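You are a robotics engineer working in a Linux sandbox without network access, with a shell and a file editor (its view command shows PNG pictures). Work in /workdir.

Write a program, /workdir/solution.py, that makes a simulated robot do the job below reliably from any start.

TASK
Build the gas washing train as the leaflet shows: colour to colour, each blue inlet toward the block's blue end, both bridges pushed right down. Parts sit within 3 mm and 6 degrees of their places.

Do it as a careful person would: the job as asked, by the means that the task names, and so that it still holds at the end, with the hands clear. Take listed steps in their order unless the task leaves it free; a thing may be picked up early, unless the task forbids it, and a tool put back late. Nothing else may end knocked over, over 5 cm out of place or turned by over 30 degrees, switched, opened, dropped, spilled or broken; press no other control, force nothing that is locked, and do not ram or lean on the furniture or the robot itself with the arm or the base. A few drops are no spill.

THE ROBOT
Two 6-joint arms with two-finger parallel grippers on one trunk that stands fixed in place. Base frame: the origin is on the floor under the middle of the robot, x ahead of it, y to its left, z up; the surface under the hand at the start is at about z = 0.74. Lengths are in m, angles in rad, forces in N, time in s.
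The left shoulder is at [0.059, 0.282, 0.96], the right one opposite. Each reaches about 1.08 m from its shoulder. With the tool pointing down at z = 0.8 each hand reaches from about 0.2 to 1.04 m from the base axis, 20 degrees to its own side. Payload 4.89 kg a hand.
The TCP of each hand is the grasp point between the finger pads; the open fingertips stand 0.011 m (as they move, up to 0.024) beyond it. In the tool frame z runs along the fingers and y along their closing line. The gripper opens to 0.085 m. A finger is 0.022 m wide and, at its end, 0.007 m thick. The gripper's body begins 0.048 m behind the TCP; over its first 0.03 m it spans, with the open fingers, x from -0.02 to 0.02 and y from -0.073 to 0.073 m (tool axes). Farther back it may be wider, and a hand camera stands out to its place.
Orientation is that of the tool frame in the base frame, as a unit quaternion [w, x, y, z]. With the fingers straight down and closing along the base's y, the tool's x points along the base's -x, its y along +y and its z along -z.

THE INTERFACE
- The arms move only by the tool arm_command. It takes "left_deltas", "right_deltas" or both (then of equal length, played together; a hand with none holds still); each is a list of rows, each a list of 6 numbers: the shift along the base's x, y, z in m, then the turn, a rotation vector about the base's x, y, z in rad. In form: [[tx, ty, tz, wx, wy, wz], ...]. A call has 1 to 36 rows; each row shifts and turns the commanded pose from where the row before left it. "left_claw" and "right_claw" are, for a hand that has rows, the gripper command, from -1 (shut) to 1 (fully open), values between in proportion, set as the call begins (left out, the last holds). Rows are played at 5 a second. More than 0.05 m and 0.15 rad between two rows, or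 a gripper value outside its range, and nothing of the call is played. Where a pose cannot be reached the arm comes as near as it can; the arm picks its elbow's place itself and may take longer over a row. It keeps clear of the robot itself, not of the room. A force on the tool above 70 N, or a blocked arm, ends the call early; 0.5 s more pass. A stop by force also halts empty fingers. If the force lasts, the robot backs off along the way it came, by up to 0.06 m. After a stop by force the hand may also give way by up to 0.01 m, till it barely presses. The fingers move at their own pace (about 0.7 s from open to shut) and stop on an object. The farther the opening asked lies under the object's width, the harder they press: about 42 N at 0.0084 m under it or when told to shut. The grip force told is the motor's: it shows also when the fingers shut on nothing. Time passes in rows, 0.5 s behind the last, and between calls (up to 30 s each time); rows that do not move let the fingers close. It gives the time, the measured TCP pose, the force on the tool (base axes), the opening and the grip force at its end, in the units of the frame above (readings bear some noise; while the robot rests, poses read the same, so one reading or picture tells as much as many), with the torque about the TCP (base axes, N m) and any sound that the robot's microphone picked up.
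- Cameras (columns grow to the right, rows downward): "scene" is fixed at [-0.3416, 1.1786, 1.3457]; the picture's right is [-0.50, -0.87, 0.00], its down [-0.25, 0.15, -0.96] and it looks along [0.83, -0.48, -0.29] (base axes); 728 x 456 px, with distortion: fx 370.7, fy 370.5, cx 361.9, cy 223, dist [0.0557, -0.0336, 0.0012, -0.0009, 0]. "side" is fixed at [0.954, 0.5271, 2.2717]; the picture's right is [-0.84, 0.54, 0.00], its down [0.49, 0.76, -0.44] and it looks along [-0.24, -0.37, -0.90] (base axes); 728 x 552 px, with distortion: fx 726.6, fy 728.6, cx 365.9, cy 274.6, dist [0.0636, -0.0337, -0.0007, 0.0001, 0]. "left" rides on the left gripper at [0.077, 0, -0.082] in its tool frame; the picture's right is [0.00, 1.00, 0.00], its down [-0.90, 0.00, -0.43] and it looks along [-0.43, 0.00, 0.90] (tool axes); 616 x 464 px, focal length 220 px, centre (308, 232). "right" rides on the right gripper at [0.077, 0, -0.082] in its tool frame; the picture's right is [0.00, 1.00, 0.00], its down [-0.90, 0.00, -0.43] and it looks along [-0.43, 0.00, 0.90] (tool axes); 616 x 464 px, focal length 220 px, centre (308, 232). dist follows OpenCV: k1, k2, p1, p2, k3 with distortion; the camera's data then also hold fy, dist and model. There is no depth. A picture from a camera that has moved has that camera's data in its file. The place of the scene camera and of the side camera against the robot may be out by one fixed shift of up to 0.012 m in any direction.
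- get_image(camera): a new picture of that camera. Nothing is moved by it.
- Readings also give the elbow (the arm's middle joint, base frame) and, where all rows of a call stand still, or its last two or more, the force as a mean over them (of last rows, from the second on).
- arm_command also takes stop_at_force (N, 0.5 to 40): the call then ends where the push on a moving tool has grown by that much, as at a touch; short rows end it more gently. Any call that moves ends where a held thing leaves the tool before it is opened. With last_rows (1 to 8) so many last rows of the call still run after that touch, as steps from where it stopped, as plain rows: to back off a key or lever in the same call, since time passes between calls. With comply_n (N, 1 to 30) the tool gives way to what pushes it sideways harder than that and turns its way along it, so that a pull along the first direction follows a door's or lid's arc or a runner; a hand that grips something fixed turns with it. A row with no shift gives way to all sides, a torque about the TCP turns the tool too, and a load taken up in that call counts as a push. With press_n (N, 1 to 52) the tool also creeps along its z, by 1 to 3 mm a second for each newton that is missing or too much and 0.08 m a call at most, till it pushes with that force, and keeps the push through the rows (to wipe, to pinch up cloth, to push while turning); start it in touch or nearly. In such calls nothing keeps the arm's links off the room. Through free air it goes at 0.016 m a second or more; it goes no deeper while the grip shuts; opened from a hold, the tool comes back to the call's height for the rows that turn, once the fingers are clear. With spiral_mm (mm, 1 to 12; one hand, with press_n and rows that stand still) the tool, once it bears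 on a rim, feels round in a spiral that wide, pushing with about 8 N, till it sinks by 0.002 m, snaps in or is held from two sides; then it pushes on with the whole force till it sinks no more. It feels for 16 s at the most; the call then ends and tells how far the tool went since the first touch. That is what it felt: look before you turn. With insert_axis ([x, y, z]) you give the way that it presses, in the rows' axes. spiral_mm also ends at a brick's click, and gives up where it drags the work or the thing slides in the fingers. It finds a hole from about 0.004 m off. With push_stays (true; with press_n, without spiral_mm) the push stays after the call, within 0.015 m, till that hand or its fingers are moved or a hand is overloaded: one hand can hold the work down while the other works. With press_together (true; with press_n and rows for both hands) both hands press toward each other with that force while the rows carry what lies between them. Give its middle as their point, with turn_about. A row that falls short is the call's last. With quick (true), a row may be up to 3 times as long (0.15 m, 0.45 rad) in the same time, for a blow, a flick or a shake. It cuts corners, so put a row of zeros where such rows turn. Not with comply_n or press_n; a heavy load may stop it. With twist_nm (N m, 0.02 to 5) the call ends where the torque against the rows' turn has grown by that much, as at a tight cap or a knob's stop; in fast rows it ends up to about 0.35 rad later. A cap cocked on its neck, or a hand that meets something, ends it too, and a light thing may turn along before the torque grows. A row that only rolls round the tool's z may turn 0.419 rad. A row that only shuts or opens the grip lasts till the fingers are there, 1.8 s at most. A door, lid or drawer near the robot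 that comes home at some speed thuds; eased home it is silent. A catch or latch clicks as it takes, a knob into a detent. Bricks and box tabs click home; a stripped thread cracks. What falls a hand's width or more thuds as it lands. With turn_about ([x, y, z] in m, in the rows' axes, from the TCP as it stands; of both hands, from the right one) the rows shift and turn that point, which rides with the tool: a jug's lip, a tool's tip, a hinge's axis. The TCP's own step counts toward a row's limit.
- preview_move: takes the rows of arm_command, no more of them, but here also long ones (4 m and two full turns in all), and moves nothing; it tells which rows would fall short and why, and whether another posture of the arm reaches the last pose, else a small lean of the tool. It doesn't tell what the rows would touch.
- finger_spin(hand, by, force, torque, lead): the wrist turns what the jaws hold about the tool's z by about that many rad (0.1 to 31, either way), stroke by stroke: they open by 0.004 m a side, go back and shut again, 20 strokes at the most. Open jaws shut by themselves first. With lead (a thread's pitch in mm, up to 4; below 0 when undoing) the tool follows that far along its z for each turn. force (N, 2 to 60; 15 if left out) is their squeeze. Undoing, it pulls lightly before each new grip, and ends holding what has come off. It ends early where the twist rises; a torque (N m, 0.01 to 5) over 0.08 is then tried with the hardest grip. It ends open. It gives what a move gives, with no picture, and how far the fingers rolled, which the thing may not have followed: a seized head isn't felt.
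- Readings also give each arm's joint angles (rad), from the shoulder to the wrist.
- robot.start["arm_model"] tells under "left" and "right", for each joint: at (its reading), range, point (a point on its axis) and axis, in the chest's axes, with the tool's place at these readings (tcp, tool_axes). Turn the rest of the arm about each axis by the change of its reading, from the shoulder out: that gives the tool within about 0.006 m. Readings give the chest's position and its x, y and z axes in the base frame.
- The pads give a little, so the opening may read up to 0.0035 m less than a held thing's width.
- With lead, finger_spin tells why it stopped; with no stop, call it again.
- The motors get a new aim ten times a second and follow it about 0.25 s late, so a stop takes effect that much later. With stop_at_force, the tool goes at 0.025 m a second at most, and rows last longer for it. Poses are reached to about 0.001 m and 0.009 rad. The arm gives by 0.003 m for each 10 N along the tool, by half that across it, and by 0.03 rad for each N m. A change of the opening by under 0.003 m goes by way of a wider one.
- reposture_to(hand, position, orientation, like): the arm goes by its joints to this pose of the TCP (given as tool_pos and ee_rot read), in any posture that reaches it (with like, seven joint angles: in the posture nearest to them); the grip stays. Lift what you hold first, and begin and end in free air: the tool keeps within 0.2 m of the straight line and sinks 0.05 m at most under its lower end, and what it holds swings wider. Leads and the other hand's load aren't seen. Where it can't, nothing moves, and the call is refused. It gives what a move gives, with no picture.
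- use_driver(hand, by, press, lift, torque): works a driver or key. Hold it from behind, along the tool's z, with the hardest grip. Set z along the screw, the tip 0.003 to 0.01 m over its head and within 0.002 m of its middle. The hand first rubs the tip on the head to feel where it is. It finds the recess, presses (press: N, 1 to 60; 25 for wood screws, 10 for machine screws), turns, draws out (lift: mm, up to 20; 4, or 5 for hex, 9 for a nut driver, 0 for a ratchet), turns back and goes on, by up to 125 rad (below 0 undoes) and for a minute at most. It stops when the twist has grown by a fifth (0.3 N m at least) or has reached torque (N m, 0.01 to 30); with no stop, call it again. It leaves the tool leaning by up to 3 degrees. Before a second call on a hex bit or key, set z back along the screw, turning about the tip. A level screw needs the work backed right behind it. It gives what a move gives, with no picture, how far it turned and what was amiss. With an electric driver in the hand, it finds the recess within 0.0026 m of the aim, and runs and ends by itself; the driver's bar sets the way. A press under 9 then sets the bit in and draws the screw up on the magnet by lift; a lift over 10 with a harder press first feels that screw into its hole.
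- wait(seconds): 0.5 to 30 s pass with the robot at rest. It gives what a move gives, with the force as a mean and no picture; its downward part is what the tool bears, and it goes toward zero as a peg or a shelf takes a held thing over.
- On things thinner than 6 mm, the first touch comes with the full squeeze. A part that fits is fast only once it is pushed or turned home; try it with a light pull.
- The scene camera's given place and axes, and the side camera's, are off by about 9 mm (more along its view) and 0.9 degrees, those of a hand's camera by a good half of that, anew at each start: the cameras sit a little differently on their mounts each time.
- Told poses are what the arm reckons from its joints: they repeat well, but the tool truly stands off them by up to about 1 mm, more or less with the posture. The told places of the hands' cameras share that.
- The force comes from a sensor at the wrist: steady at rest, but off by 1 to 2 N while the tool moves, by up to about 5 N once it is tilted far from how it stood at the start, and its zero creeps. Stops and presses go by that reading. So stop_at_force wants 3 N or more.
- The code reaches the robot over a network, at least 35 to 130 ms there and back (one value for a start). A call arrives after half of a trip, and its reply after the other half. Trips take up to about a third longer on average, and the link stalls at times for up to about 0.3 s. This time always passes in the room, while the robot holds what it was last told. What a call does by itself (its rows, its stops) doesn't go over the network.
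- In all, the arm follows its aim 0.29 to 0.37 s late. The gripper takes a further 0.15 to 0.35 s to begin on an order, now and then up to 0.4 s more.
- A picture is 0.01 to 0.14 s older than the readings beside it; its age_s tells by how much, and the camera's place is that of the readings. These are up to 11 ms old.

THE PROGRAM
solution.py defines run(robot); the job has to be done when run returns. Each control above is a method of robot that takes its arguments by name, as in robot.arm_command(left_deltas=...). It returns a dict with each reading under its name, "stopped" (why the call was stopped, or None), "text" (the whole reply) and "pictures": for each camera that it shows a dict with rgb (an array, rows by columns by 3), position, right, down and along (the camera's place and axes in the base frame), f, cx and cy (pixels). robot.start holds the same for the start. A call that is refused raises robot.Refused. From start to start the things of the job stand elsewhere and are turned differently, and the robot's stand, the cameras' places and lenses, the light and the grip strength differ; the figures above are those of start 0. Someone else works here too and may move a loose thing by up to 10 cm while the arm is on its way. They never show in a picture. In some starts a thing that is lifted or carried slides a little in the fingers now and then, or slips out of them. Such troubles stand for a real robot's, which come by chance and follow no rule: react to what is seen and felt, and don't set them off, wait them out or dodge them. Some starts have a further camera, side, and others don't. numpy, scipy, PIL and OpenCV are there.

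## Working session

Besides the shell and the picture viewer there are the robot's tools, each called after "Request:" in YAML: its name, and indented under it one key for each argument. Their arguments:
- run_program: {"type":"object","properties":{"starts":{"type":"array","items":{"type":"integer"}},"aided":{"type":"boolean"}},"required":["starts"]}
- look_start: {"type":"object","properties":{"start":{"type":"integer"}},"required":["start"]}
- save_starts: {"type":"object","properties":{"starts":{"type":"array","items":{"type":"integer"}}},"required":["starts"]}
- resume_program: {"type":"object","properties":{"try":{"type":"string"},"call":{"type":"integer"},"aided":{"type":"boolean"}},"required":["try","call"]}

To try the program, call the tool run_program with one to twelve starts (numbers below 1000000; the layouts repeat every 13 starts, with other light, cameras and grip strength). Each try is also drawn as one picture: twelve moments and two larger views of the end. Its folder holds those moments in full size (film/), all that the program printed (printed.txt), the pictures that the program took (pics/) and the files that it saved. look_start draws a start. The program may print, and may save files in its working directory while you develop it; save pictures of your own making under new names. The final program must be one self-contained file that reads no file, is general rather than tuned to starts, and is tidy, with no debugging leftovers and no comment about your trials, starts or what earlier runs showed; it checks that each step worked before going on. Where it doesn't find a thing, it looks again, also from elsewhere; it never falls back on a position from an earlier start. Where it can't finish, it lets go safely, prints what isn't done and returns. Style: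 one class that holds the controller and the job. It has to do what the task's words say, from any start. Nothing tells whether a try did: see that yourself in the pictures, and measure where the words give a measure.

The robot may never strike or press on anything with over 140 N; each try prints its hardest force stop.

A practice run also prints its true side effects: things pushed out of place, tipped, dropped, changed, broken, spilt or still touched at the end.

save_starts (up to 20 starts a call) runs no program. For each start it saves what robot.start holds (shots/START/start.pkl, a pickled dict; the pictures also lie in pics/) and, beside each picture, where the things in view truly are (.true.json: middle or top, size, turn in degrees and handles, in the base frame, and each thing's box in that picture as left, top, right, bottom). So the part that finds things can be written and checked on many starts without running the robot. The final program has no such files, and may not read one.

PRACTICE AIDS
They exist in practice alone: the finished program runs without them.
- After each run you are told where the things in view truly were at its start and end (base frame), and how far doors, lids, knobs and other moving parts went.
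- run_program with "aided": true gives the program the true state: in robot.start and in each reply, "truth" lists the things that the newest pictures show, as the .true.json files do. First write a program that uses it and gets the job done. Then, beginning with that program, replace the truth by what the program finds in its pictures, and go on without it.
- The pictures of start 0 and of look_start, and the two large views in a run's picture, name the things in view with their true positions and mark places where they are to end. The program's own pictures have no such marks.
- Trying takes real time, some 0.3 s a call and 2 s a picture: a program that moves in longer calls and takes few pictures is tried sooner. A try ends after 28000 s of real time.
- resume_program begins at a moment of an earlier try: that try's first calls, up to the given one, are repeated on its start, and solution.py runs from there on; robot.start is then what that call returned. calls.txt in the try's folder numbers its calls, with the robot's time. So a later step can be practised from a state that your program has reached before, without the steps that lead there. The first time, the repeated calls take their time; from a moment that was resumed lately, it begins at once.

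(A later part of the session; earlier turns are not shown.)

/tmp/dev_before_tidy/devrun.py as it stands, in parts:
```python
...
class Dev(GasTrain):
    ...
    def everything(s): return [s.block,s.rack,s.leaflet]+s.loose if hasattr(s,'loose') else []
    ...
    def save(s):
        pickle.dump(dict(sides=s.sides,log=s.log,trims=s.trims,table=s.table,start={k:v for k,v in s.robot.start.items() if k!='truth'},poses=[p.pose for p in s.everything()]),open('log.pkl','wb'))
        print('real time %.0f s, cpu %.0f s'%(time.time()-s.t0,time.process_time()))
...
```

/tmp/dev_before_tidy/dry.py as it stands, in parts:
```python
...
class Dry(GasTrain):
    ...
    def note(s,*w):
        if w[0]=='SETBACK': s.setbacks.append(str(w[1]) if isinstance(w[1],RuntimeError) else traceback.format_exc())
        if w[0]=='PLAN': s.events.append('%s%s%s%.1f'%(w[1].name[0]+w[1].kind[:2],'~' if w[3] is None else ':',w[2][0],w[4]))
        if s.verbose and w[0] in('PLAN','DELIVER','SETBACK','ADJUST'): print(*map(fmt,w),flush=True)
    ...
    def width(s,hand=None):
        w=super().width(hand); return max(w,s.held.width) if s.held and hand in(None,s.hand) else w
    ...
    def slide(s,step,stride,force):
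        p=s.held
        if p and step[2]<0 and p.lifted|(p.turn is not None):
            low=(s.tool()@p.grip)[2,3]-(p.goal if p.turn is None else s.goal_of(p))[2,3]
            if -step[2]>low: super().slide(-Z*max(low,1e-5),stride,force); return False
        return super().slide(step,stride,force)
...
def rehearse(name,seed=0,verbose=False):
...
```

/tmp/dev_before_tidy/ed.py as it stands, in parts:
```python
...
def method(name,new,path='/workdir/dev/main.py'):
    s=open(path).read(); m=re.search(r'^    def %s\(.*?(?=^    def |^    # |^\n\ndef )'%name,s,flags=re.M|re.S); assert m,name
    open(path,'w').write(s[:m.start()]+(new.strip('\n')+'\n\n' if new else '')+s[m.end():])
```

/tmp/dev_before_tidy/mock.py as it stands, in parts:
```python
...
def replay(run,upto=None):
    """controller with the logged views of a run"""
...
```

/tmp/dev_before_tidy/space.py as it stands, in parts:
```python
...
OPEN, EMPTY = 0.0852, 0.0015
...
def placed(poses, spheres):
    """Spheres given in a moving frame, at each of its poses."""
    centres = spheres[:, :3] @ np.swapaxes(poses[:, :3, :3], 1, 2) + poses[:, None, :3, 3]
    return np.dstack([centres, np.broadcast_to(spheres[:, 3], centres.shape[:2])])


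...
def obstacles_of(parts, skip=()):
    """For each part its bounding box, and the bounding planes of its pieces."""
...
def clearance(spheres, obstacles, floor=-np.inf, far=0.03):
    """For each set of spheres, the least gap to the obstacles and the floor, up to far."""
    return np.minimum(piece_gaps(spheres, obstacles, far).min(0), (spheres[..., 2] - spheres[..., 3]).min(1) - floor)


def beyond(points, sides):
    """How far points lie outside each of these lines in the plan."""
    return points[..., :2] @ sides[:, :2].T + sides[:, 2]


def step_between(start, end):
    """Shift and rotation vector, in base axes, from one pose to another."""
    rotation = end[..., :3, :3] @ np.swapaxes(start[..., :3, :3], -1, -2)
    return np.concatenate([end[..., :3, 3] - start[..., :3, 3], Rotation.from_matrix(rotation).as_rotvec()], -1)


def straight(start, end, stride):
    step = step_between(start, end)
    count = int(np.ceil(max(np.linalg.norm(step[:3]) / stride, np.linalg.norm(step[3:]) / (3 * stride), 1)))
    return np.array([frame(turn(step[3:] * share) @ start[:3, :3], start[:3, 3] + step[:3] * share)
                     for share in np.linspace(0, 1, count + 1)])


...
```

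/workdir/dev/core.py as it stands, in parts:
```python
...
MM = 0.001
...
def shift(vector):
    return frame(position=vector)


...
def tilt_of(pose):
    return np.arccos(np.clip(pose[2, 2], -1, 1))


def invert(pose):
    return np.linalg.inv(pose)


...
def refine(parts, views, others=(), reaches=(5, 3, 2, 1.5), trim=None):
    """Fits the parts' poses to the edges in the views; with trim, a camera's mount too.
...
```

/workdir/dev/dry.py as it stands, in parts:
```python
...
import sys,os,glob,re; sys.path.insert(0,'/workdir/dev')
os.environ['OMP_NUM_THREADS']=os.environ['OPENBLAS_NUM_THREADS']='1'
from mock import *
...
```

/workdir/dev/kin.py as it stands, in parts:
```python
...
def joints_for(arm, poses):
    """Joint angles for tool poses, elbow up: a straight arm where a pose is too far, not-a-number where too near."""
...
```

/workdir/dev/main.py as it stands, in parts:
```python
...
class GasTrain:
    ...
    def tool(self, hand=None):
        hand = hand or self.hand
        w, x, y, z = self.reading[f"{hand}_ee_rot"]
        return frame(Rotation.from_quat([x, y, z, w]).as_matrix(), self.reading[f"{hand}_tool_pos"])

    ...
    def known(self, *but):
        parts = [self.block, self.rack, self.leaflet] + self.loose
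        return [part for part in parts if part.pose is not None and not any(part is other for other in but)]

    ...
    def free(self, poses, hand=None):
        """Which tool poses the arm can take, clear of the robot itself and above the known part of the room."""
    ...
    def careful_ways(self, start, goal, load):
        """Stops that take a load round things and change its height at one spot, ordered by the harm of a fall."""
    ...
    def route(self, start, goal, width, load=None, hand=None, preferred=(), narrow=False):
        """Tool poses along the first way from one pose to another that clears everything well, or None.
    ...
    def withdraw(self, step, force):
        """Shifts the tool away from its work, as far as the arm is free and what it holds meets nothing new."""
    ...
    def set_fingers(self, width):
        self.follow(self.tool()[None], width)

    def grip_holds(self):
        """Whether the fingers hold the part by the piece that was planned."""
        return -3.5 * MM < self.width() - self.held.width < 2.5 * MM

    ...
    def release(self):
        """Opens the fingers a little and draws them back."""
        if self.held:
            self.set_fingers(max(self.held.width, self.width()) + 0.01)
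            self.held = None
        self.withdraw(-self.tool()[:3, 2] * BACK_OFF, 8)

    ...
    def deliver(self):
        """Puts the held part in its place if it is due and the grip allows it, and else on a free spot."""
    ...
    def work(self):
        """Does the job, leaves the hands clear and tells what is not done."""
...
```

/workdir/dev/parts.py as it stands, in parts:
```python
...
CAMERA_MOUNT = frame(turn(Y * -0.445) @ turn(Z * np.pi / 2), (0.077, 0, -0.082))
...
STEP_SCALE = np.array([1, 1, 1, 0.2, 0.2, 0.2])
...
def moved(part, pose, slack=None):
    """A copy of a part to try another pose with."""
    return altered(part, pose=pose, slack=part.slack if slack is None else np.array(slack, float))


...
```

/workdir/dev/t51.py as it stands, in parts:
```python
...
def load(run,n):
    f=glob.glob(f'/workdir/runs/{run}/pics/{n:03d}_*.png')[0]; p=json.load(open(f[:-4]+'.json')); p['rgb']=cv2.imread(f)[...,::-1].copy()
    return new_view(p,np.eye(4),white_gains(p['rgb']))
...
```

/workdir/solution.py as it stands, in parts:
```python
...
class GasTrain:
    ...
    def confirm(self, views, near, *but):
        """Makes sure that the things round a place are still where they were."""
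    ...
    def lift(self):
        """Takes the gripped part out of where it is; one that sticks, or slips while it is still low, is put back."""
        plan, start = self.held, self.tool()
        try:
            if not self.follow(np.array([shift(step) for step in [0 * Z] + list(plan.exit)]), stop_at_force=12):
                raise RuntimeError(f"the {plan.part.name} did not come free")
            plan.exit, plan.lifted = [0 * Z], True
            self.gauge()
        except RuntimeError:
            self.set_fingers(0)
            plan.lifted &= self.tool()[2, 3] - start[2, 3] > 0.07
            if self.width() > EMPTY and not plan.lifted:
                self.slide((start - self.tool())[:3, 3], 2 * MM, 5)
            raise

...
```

```bash
cd /workdir; python3 - <<'E'
import sys; sys.path.insert(0,'/workdir/dev'); from ed import *
method('travel','''
    def legs(self, poses):
        """Parts a way before each stretch on which a load would strike something, had it slid down in the fingers."""
        if not self.held:
            return [poses]
        part, carried = self.held.part, poses @ self.held.grip
        sunk = np.hstack([placed(shift(-Z * drop) @ carried, part.skin[::3]) for drop in (0.015, 0.03, 0.045)])
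        close = clearance(sunk, obstacles_of(self.known(part)))[1:] < 0.01
        stops = np.flatnonzero(close & ~np.r_[False, close[:-1]])
        return [poses[first:last + 1] for first, last in zip([0, *stops], [*stops, len(poses) - 1])]

    def travel(self, goal, width=None):
        preferred = self.careful_ways(self.tool(), goal, self.held) if self.held else ()
        opening, stopped = self.width(), False
        poses = self.route(self.tool(), goal, max(opening, width or 0), self.held, preferred=preferred, narrow=True)
        if poses is None:
            raise RuntimeError("no free way for the arm")
        for leg in self.legs(poses):
            stopped = stopped or not self.follow(leg, width)
            if self.held and self.width() < opening - 3 * MM:
                raise RuntimeError(f"the {self.held.part.name} has slipped on its way")
        misses = np.linalg.norm(step_between(self.tool(), poses) * STEP_SCALE, axis=1)
        if stopped or misses[-1] > 0.008:
            self.barred[self.hand] = np.vstack([self.barred[self.hand], joints_for(self.arms[self.hand], goal)])
            back = poses[np.argmin(misses)::-1][:4]
            self.follow(np.vstack([straight(self.tool(), back[0], 0.03), back[1:]]))
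            raise RuntimeError("the arm did not arrive")
''')
method('retreat','''
    def stand_here(self):
        """Lowers a held bottle onto the table right where it is, if there is room; tells whether it did."""
        plan, pose = self.held, self.tool() @ self.held.grip
        height = pose[2, 3] - self.table
        if plan.part.kind != "bottle" or tilt_of(pose) > 0.15 or np.any(beyond(pose[:3, 3], self.sides) > -0.05):
            return False
        poses = np.array([shift(-Z * drop) @ self.tool() for drop in np.linspace(0, height - 0.01, 12)])
        gaps = self.gaps(poses, obstacles_of(self.known(plan.part)), plan.opening, load=plan)
        if gaps.min() < 8 * MM or not self.free(poses).all():
            return False
        self.slide(-Z * (height + 2 * MM), 1.2 * MM, 3)
        plan.part.pose = self.tool() @ plan.grip
        return True

    def retreat(self):
        """Gets clear after a step has failed; a lifted part stays in the fingers, unless it sits askew in them."""
        plan, carrying = self.held, False
        if plan and plan.lifted:
            self.set_fingers(0)
            plan.askew |= not self.grip_holds()
            carrying = self.width() > EMPTY and not (plan.askew and self.stand_here())
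        if carrying:
            self.withdraw(Z * np.clip(self.table + 0.26 - self.tool()[2, 3], 1 * MM, 0.15), 25)
            plan.askew |= not self.grip_holds()
            plan.due &= not plan.askew and plan.tries < 2
            plan.onward &= not plan.askew
            if plan.askew and plan.tries < 3:
                self.deliver()
        elif plan or self.tool()[2, 3] < self.table + 0.2:
            self.release()
''')
E
cat > dev/x_neck.py <<'E'

PATIENCE=9
class Faulty(Dev):
    """own test fault: a carried bottle is regripped 30 mm higher, unknown to the controller"""
    def __init__(s,robot):
        super().__init__(robot); s.todo={'red':.0,'yellow':.6,'green':1.}; s.first=False
    def legs(s,poses):
        L=super().legs(poses)
        if s.held: s.note('LEGS',s.held.part.name,[len(l) for l in L]); s.first=True
        return L
    def follow(s,poses,width=None,**o):
        if s.first and s.held and s.held.part.kind=='bottle' and s.held.part.colour in s.todo:
            s.first=False; n=int((len(poses)-1)*s.todo.pop(s.held.part.colour)); super().follow(poses[:n+1])
            h=(s.tool()@s.held.grip)[2,3]-s.table; top=s.tool()[2,3]; up=min(.032,h+.004)
            s.note('NECK',s.held.part.name,h*1000,(s.tool()@s.held.grip)[:3,3]*1000)
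            super().follow(straight(np.eye(4),shift(-Z*(h-.001)),.005)); s.set_fingers(.05)
            super().follow(straight(np.eye(4),shift(Z*.031),.01)); s.set_fingers(0)
            super().follow(straight(np.eye(4),shift(Z*max(top-s.tool()[2,3],.001)),.005))
            return super().follow(poses[n:],width,**o)
        s.first=False
        return super().follow(poses,width,**o)
    def stand_here(s):
        r=super().stand_here(); s.note('STAND',r); return r
def run(robot):
    j=Faulty(robot)
    try: j.work()
    except Exception as e: j.note(traceback.format_exc()); print('EXC',repr(e))
    j.save()
E
cat > dev/t52.py <<'E'
import sys; sys.path.insert(0,'dev')
from dry import *
import dry
old=Dry.legs
def legs(s,poses):
    L=old(s,poses)
    if s.held: print('  ',s.held.part.name,[len(l) for l in L],'%.1fs'%(time.process_time()-s.t1),file=sys.stderr,end=';')
    return L
Dry.legs=legs
og=Dry.gauge
def gauge(s): s.t1=time.process_time(); return og(s)
Dry.gauge=gauge
for n in sys.argv[1:]: rehearse(n)
E
python3 dev/t52.py L0 L2 L9 L7 2>&1 | cut -c1-700
```

```text
L0 s0 stand 0 ok 21s rbo:r0.5 ybo:r0.5 gbo:r0.5 rhe~r6.1 rhe:r3.6 yhe:r2.7 ghe~r5.0 ghe:r2.1 bbr:r2.8 bbr:r5.6 
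L2 s0 stand 2 ok 11s rbo:r0.5 ybo:r0.5 gbo:r0.5 rhe:r2.5 yhe:r1.4 ghe:r3.3 bbr:r0.4 bbr:r1.1 
L9 s0 stand 9 ok 45s rbo:r0.6 ybo:r0.5 gbo:r0.5 rhe~l8.5 rhe:r4.0 yhe:r1.4 ghe:r1.2 bbr:r0.5 bbr:r2.9 
L7 s0 stand 7 ok 6s rbo:r0.5 ybo:r0.5 gbo:r0.6 rhe:r1.5 yhe:r3.0 ghe:r1.3 bbr:r1.1 bbr:r0.8 
   red bottle [24, 7] 0.2s;   yellow bottle [13, 7] 0.3s;   green bottle [10, 7] 0.2s;   red head [1, 27] 1.7s;   red head [48, 5] 0.5s;   yellow head [32, 3] 1.3s;   green head [1, 5, 35] 2.0s;   green head [60, 5] 0.2s;   bridge [1, 35, 5] 0.1s;   bridge [67, 4] 1.3s;   red bottle [13, 7] 0.2s;   yellow bottle [8, 10, 7] 0.4s;   green bottle [19, 7] 0.2s;   red head [1, 47, 3] 1.2s;   yellow head [1, 7, 12, 5] 0.2s;   green head [1, 46, 3] 1.8s;   bridge [1, 34, 5] 0.2s;   bridge [1, 5, 26, 5] 0.2s;   red bottle [25, 7] 0.2s;   yellow bottle [13, 7] 0.2s;   green bottle [10, 7] 0.2s;   red head [1, 20, 69] 4.6s;   red head [52, 5] 0.1s;   yellow head [1, 14, 5] 0.2s;   green head [1, 21, 5
```

```bash
cd /workdir; python3 dev/build.py dev dev/x_neck.py
```

```text
2106 lines; longest 290
```

Request:
run_program:
  starts: [260,267,269,271]
  aided: true

```text
start 260: the program ran to its end; ended at 1118 s after 443 calls; force stops 0; side effects: none; picture: runs/026_start260/film.png
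truly, at the start (base frame, m): bottle block middle [0.598, -0.12, 0.757], turned -46.0 degrees; red banded gas bottle middle [0.841, -0.289, 0.792], turned -5.0 degrees; red bottle head middle [0.666, 0.128, 0.769], turned 60.0 degrees; yellow banded gas bottle middle [0.452, -0.092, 0.792], turned -15.0 degrees; yellow bottle head middle [0.426, -0.04, 0.753], turned 71.0 degrees; green banded gas bottle middle [0.571, -0.224, 0.792], turned -12.0 degrees; green bottle head middle [0.608, 0.206, 0.754], turned -7.0 degrees; glass bridge middle [0.604, 0.088, 0.775], turned -139.0 degrees; glass bridge middle [0.659, 0.261, 0.747], turned -34.0 degrees; head rack middle [0.597, 0.09, 0.79], turned -42.0 degrees; right hotplate plug middle [0.628, 0.529, 0.786], turned -45.0 degrees
truly, at the end (base frame, m): bottle block middle [0.598, -0.12, 0.757], turned -46.0 degrees; red banded gas bottle middle [0.547, -0.067, 0.801], turned -6.0 degrees; red bottle head middle [0.547, -0.067, 0.857], turned -45.0 degrees; yellow banded gas bottle middle [0.6, -0.121, 0.801], turned -2.0 degrees; yellow bottle head middle [0.6, -0.121, 0.837], turned -46.0 degrees; green banded gas bottle middle [0.653, -0.175, 0.801], turned -9.0 degrees; green bottle head middle [0.652, -0.175, 0.837], turned -45.0 degrees; glass bridge middle [0.574, -0.094, 0.915], turned 134.0 degrees; glass bridge middle [0.626, -0.148, 0.915], turned -47.0 degrees
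Looking again: the red bottle has slipped on its way.
Looking again: the yellow bottle has slipped on its way.
Looking again: the green bottle has slipped on its way.
The gas washing train is built.
real time 1675 s, cpu 160 s

start 267: the program ran to its end; ended at 937 s after 363 calls; force stops 0; side effects: none; picture: runs/026_start267/film.png
truly, at the start (base frame, m): bottle block middle [0.419, -0.572, 0.757], turned 85.0 degrees; red banded gas bottle middle [0.474, -0.766, 0.792], turned 55.0 degrees; red bottle head middle [0.651, -0.423, 0.843], turned -90.0 degrees; yellow banded gas bottle middle [0.418, -0.395, 0.792], turned 84.0 degrees; yellow bottle head middle [0.757, -0.503, 0.755], turned -167.0 degrees; green banded gas bottle middle [0.328, -0.39, 0.792], turned 101.0 degrees; green bottle head middle [0.595, -0.423, 0.823], turned -90.0 degrees; glass bridge middle [0.523, -0.481, 0.775], turned -29.0 degrees; glass bridge middle [0.66, -0.494, 0.775], turned 26.0 degrees; head rack middle [0.595, -0.458, 0.79], turned -90.0 degrees; gas train leaflet middle [0.758, -0.763, 0.873], turned -125.0 degrees
truly, at the end (base frame, m): bottle block middle [0.361, -0.55, 0.757], turned 73.0 degrees; red banded gas bottle middle [0.339, -0.62, 0.801], turned -29.0 degrees; red bottle head middle [0.34, -0.621, 0.857], turned 73.0 degrees; yellow banded gas bottle middle [0.362, -0.549, 0.801], turned 67.0 degrees; yellow bottle head middle [0.362, -0.549, 0.837], turned 74.0 degrees; green banded gas bottle middle [0.384, -0.476, 0.801], turned 70.0 degrees; green bottle head middle [0.384, -0.477, 0.837], turned 73.0 degrees; glass bridge middle [0.374, -0.512, 0.915], turned -106.0 degrees; glass bridge middle [0.351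, -0.584, 0.915], turned 72.0 degrees
Looking again: the red bottle has slipped on its way.
Looking again: the block has moved.
Looking again: the yellow bottle has slipped on its way.
Looking again: the green bottle has slipped on its way.
The gas washing train is built.
real time 1420 s, cpu 149 s

start 269: the program ran to its end; ended at 1069 s after 422 calls; force stops 0; side effects: none; picture: runs/026_start269/film.png
truly, at the start (base frame, m): bottle block middle [0.646, -0.121, 0.757], turned -90.0 degrees; red banded gas bottle middle [0.669, -0.422, 0.792], turned 145.0 degrees; red bottle head middle [0.87, 0.089, 0.757], turned 90.0 degrees; yellow banded gas bottle middle [0.555, 0.016, 0.792], turned -138.0 degrees; yellow bottle head middle [0.736, 0.04, 0.823], turned -88.0 degrees; green banded gas bottle middle [0.533, -0.22, 0.792], turned -177.0 degrees; green bottle head middle [0.792, 0.042, 0.823], turned -88.0 degrees; glass bridge middle [0.756, -0.038, 0.781], turned 2.0 degrees; glass bridge middle [0.889, -0.015, 0.77], turned -132.0 degrees; head rack middle [0.794, 0.007, 0.79], turned -88.0 degrees
truly, at the end (base frame, m): bottle block middle [0.646, -0.121, 0.757], turned -90.0 degrees; red banded gas bottle middle [0.647, -0.047, 0.801], turned -159.0 degrees; red bottle head middle [0.647, -0.046, 0.857], turned -90.0 degrees; yellow banded gas bottle middle [0.646, -0.123, 0.801], turned -139.0 degrees; yellow bottle head middle [0.646, -0.122, 0.837], turned -92.0 degrees; green banded gas bottle middle [0.646, -0.199, 0.801], turned 177.0 degrees; green bottle head middle [0.646, -0.198, 0.837], turned -88.0 degrees; glass bridge middle [0.647, -0.085, 0.915], turned -90.0 degrees; glass bridge middle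 [0.645, -0.16, 0.915], turned -90.0 degrees
Looking again: the red bottle has slipped on its way.
Looking again: the red bottle has slipped.
Looking again: the yellow bottle has slipped on its way.
Looking again: the green bottle has slipped on its way.
The gas washing train is built.
real time 1596 s, cpu 206 s

start 271: the program ran to its end; ended at 1009 s after 394 calls; force stops 0; side effects: none; picture: runs/026_start271/film.png
truly, at the start (base frame, m): bottle block middle [0.377, -0.555, 0.757], turned -86.0 degrees; red banded gas bottle middle [0.296, -0.841, 0.792], turned -147.0 degrees; red bottle head middle [0.751, -0.327, 0.756], turned -72.0 degrees; yellow banded gas bottle middle [0.331, -0.358, 0.792], turned 153.0 degrees; yellow bottle head middle [0.291, -0.494, 0.753], turned 118.0 degrees; green banded gas bottle middle [0.28, -0.431, 0.792], turned -56.0 degrees; green bottle head middle [0.426, -0.44, 0.754], turned -142.0 degrees; glass bridge middle [0.509, -0.418, 0.775], turned -145.0 degrees; glass bridge middle [0.592, -0.441, 0.781], turned 4.0 degrees; right hotplate plug middle [0.868, -0.12, 0.786], turned -90.0 degrees; head rack middle [0.55, -0.4, 0.79], turned -86.0 degrees
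truly, at the end (base frame, m): bottle block middle [0.377, -0.555, 0.757], turned -86.0 degrees; red banded gas bottle middle [0.371, -0.481, 0.801], turned -62.0 degrees; red bottle head middle [0.371, -0.481, 0.857], turned -85.0 degrees; yellow banded gas bottle middle [0.377, -0.557, 0.801], turned 158.0 degrees; yellow bottle head middle [0.377, -0.557, 0.837], turned -86.0 degrees; green banded gas bottle middle [0.383, -0.633, 0.801], turned -28.0 degrees; green bottle head middle [0.383, -0.633, 0.837], turned -84.0 degrees; glass bridge middle [0.38, -0.595, 0.915], turned -87.0 degrees; glass bridge middle [0.375, -0.519, 0.915], turned -85.0 degrees; head rack middle [0.55, -0.4, 0.79], turned -86.0 degrees
Looking again: the red bottle has slipped on its way.
Looking again: the red bottle has slipped on its way.
Looking again: the yellow bottle has slipped on its way.
Looking again: the green bottle has slipped on its way.
The gas washing train is built.
real time 1534 s, cpu 163 s
```

```bash
cd /workdir; for s in 260 267 269 271; do echo == $s; grep -E "NECK|STAND|SETBACK|found <.* bottle .*tilt [1-9]" runs/026_start$s/notes.txt | cut -c1-150; done; echo; grep -n -A22 "NECK red" runs/026_start267/notes.txt | cut -c1-170 | head -30;  grep -n -B8 -A3 "block has moved" runs/026_start267/notes.txt | cut -c1-170
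```

```text
== 260
[36 p17 t99] NECK red bottle 19.52 [ 840.6 -290.5  759.5]
[42 p17 t113] SETBACK the red bottle has slipped on its way
[45 p17 t121] STAND True
[94 p34 t253] NECK yellow bottle 23.75 [ 491.8 -172.8  763.7]
[100 p34 t263] SETBACK the yellow bottle has slipped on its way
[103 p34 t270] STAND True
[150 p51 t393] NECK green bottle 57.95 [ 592.8 -212.6  798. ]
[156 p51 t405] SETBACK the green bottle has slipped on its way
[159 p51 t411] STAND True
== 267
[36 p17 t103] NECK red bottle 19.17 [ 474.8 -765.8  759.2]
[42 p17 t115] SETBACK the red bottle has slipped on its way
[45 p17 t123] STAND True
[76 p29 t213] SETBACK the block has moved
[115 p43 t342] NECK yellow bottle 36.72 [ 418.2 -395.4  776.7]
[121 p43 t352] SETBACK the yellow bottle has slipped on its way
[124 p43 t358] STAND True
[172 p60 t475] NECK green bottle 57.31 [ 328.2 -389.6  797.3]
[178 p60 t486] SETBACK the green bottle has slipped on its way
[179 p60 t487] STAND False
== 269
[26 p14 t53] found <red bottle [ 667.9 -424.7  739.2] yaw -7.8 tilt 1.8 sup 0.85/479>
[36 p17 t103] NECK red bottle 18.25 [ 668.3 -421.5  758.3]
[42 p17 t117] SETBACK the red bottle has slipped on its way
[45 p17 t125] STAND True
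[63 p25 t162] found <green bottle [ 534.3 -220.7  739.6] yaw 98.8 tilt 1.3 sup 0.93/291>
[74 p28 t210] SETBACK the red bottle has slipped
[92 p36 t247] found <green bottle [ 534.8 -220.8  739.4] yaw 96.9 tilt 1.7 sup 0.93/285>
[122 p45 t334] NECK yellow bottle 24.19 [554.6 -74.2 764.2]
[128 p45 t344] SETBACK the yellow bottle has slipped on its way
[131 p45 t351] STAND True
[149 p53 t389] found <green bottle [ 534.  -220.6  739.6] yaw 94.6 tilt 1.0 sup 0.92/288>
[179 p62 t470] NECK green bottle 51.8 [ 566.3 -200.   791.8]
[185 p62 t480] SETBACK the green bottle has slipped on its way
[188 p62 t485] STAND True
== 271
[36 p17 t107] NECK red bottle 19.58 [ 295.7 -840.4  759.6]
[42 p17 t121] SETBACK the red bottle has slipped on its way
[45 p17 t131] STAND True
[73 p28 t215] SETBACK the red bottle has slipped on its way
[76 p28 t223] STAND True
[125 p45 t347] NECK yellow bottle 84.79 [ 358.9 -377.6  824.8]
[131 p45 t362] SETBACK the yellow bottle has slipped on its way
[132 p45 t363] STAND False
[184 p63 t501] NECK green bottle 56.4 [ 279.3 -430.   796.4]
[190 p63 t511] SETBACK the green bottle has slipped on its way
[191 p63 t512] STAND False

25:[36 p17 t103] NECK red bottle 19.17 [ 474.8 -765.8  759.2]
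26-[40 p17 t110]   move 1 None [0.4747, -0.7662, 0.8452] F [-0.6, -0.7, -0.2] w 0.032  
27-[42 p17 t115] SETBACK the red bottle has slipped on its way
28-[43 p17 t116]   move 1 None [0.4988, -0.6882, 0.8811] F [-0.3, -0.5, -0.8] w 0.032  
29-[45 p17 t123]   move 60 3 [0.4984, -0.6885, 0.8451] F [-0.3, -0.3, 0.6] w 0.032 stopped in row 32 F 
30-[45 p17 t123] STAND True
31-[55 p21 t144] standing <block [ 419.4 -568.7  740. ] yaw 84.7 tilt 0.0 sup 0.98/1104>
32-[55 p21 t144] standing <rack [ 595.1 -456.5  739.9] yaw -90.0 tilt 0.0 sup 0.97/671>
33-[63 p25 t160] standing <rack [ 595.  -456.6  739.9] yaw -90.0 tilt 0.0 sup 0.97/1420>
34-[63 p25 t160] standing <leaflet [ 758.  -762.1  740.2] yaw -125.1 tilt 0.0 sup 0.96/365>
35-[63 p25 t160] bundled [-4.4 -1.1 12.  -9.3  1.   3.5] [0.99, 0.96]
36-[63 p25 t160] found <red bottle [ 498.7 -688.1  739.8] yaw -0.0 tilt 0.0 sup 0.84/383>
37-[63 p25 t160] found <yellow bottle [ 418.1 -394.1  739.7] yaw -0.0 tilt 0.0 sup 0.86/324>
38-[63 p25 t160] found <green bottle [ 328.4 -389.5  739.7] yaw 0.0 tilt 0.0 sup 0.87/365>
39-[63 p25 t160] found <red head [ 651.  -422.3  840.3] yaw -89.9 tilt 0.2 sup 0.87/604>
40-[63 p25 t160] found <yellow head [ 760.5 -518.7  756.8] yaw -166.6 tilt 85.1 sup 0.88/619>
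41-[63 p25 t160] found <green head [ 594.9 -422.3  840.5] yaw -90.0 tilt 0.1 sup 0.88/578>
42-[63 p25 t160] found <bridge [ 659.9 -493.4  752.5] yaw -154.2 tilt 0.3 sup 0.94/270>
43-[63 p25 t160] found <bridge [ 523.  -480.2  752.5] yaw 151.5 tilt 0.3 sup 0.84/222>
44-[63 p25 t160] bundled [-4.2 -1.1 11.9 -9.5  0.3  3.5] [0.99, 0.96, 0.85, 0.86, 0.87, 0.89, 0.87, 0.88, 0.94, 0.83]
45-[65 p26 t188] measure <red bottle [ 498.8 -688.4  739.7] yaw -0.0 tilt 0.0 sup 1.00/40>
46-[65 p26 t188] PLAN <red bottle [ 498.8 -688.4  739.7] yaw -0.0 tilt 0.0 sup 0.00/0> right -1.309 0.5251 lean 0 0
47-[69 p27 t200] hover <red bottle [ 499.  -688.1  739.6] yaw -0.0 tilt 0.0 sup 1.00/26> [ 0.2  0.3 -0.  -0.3  0.2 -0. ]
46-[65 p26 t188] PLAN <red bottle [ 498.8 -688.4  739.7] yaw -0.0 tilt 0.0 sup 0.00/0> right -1.309 0.5251 lean 0 0
47-[69 p27 t200] hover <red bottle [ 499.  -688.1  739.6] yaw -0.0 tilt 0.0 sup 1.00/26> [ 0.2  0.3 -0.  -0.3  0.2 -0. ]
48-[71 p27 t205]   move 1 None [0.4986, -0.6884, 0.8132] F [-0.5, 0.1, 0.7] w 0.0406  
49-[73 p28 t207] gauge <red bottle [ 499.4 -688.3  758.9] yaw 0.2 tilt 0.4 sup 0.59/108> 0.59 0.56 [-0.  -0.   0.1  0.   0.   0. ]
50-[73 p28 t207] DELIVER -1.571 [ 412.2 -644.4  749. ] lean 2.107e-08
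51-[73 p28 t207] LEGS red bottle [10, 7]
52-[76 p29 t213] gauge <red bottle [ 412.2 -644.   782.3] yaw -5.4 tilt 0.2 sup 0.53/108> 0.53 0.55 [ 0.   0.   0.2 -0.   0.   0. ]
53-[76 p29 t213]    block <block [ 419.3 -568.8  740. ] yaw 84.7 tilt 0.0 sup 0.10/222>
54:[76 p29 t213] SETBACK the block has moved
55-[77 p29 t214]   move 1 None [0.4121, -0.6445, 0.8557] F [-0.5, -0.1, -0.7] w 0.0406  
56-[78 p29 t220] LEGS red bottle [17]
57-[80 p30 t225] LEGS red bottle [27]
```

```bash
cd /workdir; python3 - <<'E'
import pickle,cv2,numpy as np
D=pickle.load(open('runs/026_start267/log.pkl','rb'))
ims=[]
for i in (26,27,28,29):
    e=D['log'][i]; ims.append(cv2.resize(e['picture']['rgb'][...,::-1],(462,348)))
    print(i,[(t['centre'],t['yaw']) for t in e['reading'].get('truth',[]) if 'block' in t['name']])
cv2.imwrite('v/a.png',np.hstack(ims))
E
```

```text
26 [([0.419, -0.572, 0.757], 85.0)]
27 [([0.419, -0.572, 0.757], 85.0)]
28 [([0.361, -0.55, 0.757], 73.0)]
29 [([0.361, -0.55, 0.757], 73.0)]
```

View /workdir/v/a.png

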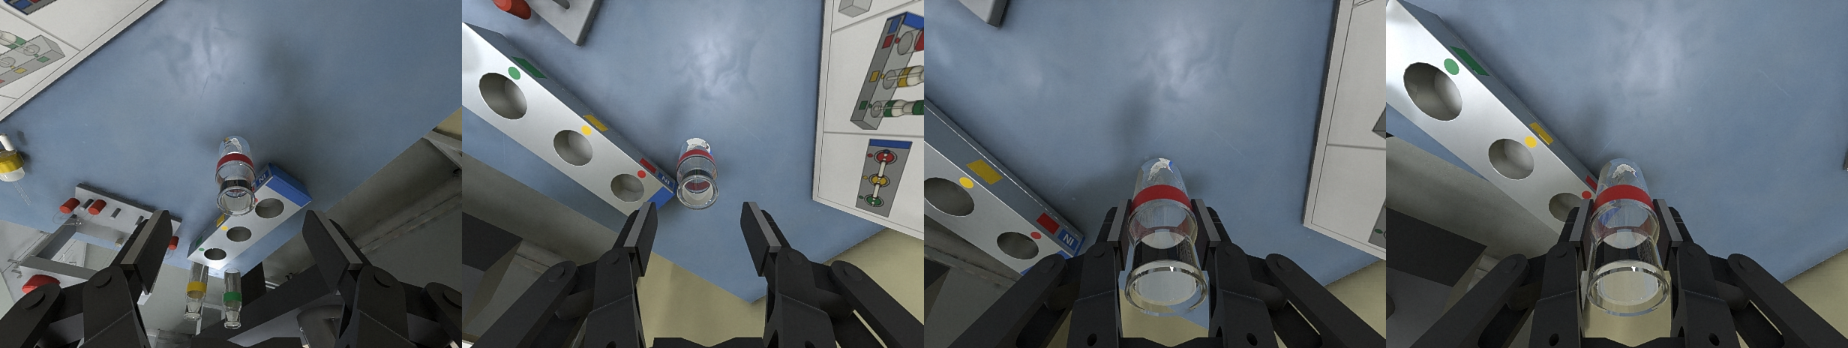

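```bash
cd /workdir; cat > dev/t53.py <<'E'
import sys,glob,os; sys.path.insert(0,'/workdir/dev')
os.environ['OMP_NUM_THREADS']=os.environ['OPENBLAS_NUM_THREADS']='1'
from mock import *
tot=0; low=[]
for d in sorted(glob.glob('/workdir/runs/02[2346]_*')):
    if not os.path.exists(d+'/log.pkl'): continue
    run=os.path.basename(d); j=replay(run); log=j.D['log']
    for i,e in enumerate(log):
        if not e['held'] or log[i-1]['held']: continue
        for p,q in zip(j.everything(),e['poses']): p.pose=q
        v=j.all[i]; part=j.everything()[e['held']['part']]; part.pose=v.told@invert(CAMERA_MOUNT)@e['held']['grip']
        for s in (j.block,j.rack):
            if s.pose is None or np.linalg.norm(s.pose[:3,3]-part.pose[:3,3])>.35: continue
            t=moved(s,s.pose,(2*MM,)*3+(.02,)*3); refine([t],[v],j.known(s),(3,2,1.5))
            if t.samples>50:
                tot+=1
                if t.support<.45: print(run,i,s.name,'%.2f/%d'%(t.support,t.samples),flush=True)
    del j,log
print(tot)
E
timeout 560 python3 dev/t53.py
```

```text
026_start267 28 block 0.14/160
260
```

```bash
cd /workdir; python3 - <<'E'
import sys; sys.path.insert(0,'/workdir/dev'); from ed import *
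sub('main','''            plan.exit, plan.lifted = [0 * Z], True
            self.gauge()
''','''            plan.exit, plan.lifted = [0 * Z], True
            self.confirm([self.gauge()], start[:3, 3], *self.loose)
''')
sub('main','''"""Takes the gripped part out of where it is; one that sticks, or slips while it is still low, is put back."""''',
'''"""Takes the gripped part out of where it is; if anything is amiss while it is still low, puts it back."""''')
E
python3 dev/dry.py L4 L9:2 | cut -c1-200; python3 dev/build.py; cp solution.py dev/final_027.py.txt
```

```text
L4 s0 stand 4 ok 15s rbo:r0.5 ybo:r0.5 gbo:r0.5 rhe~r5.2 rhe:r2.8 yhe:r1.6 ghe:r1.1 bbr:r0.5 bbr:r2.6 
L9 s2 stand 9 ok 21s rbo:r0.6 ybo:r0.5 gbo:r0.5 rhe~l7.3 rhe:r3.4 yhe:r1.1 ghe:r1.1 bbr:r0.5 bbr:r2.8 
2010 lines; longest 120
```

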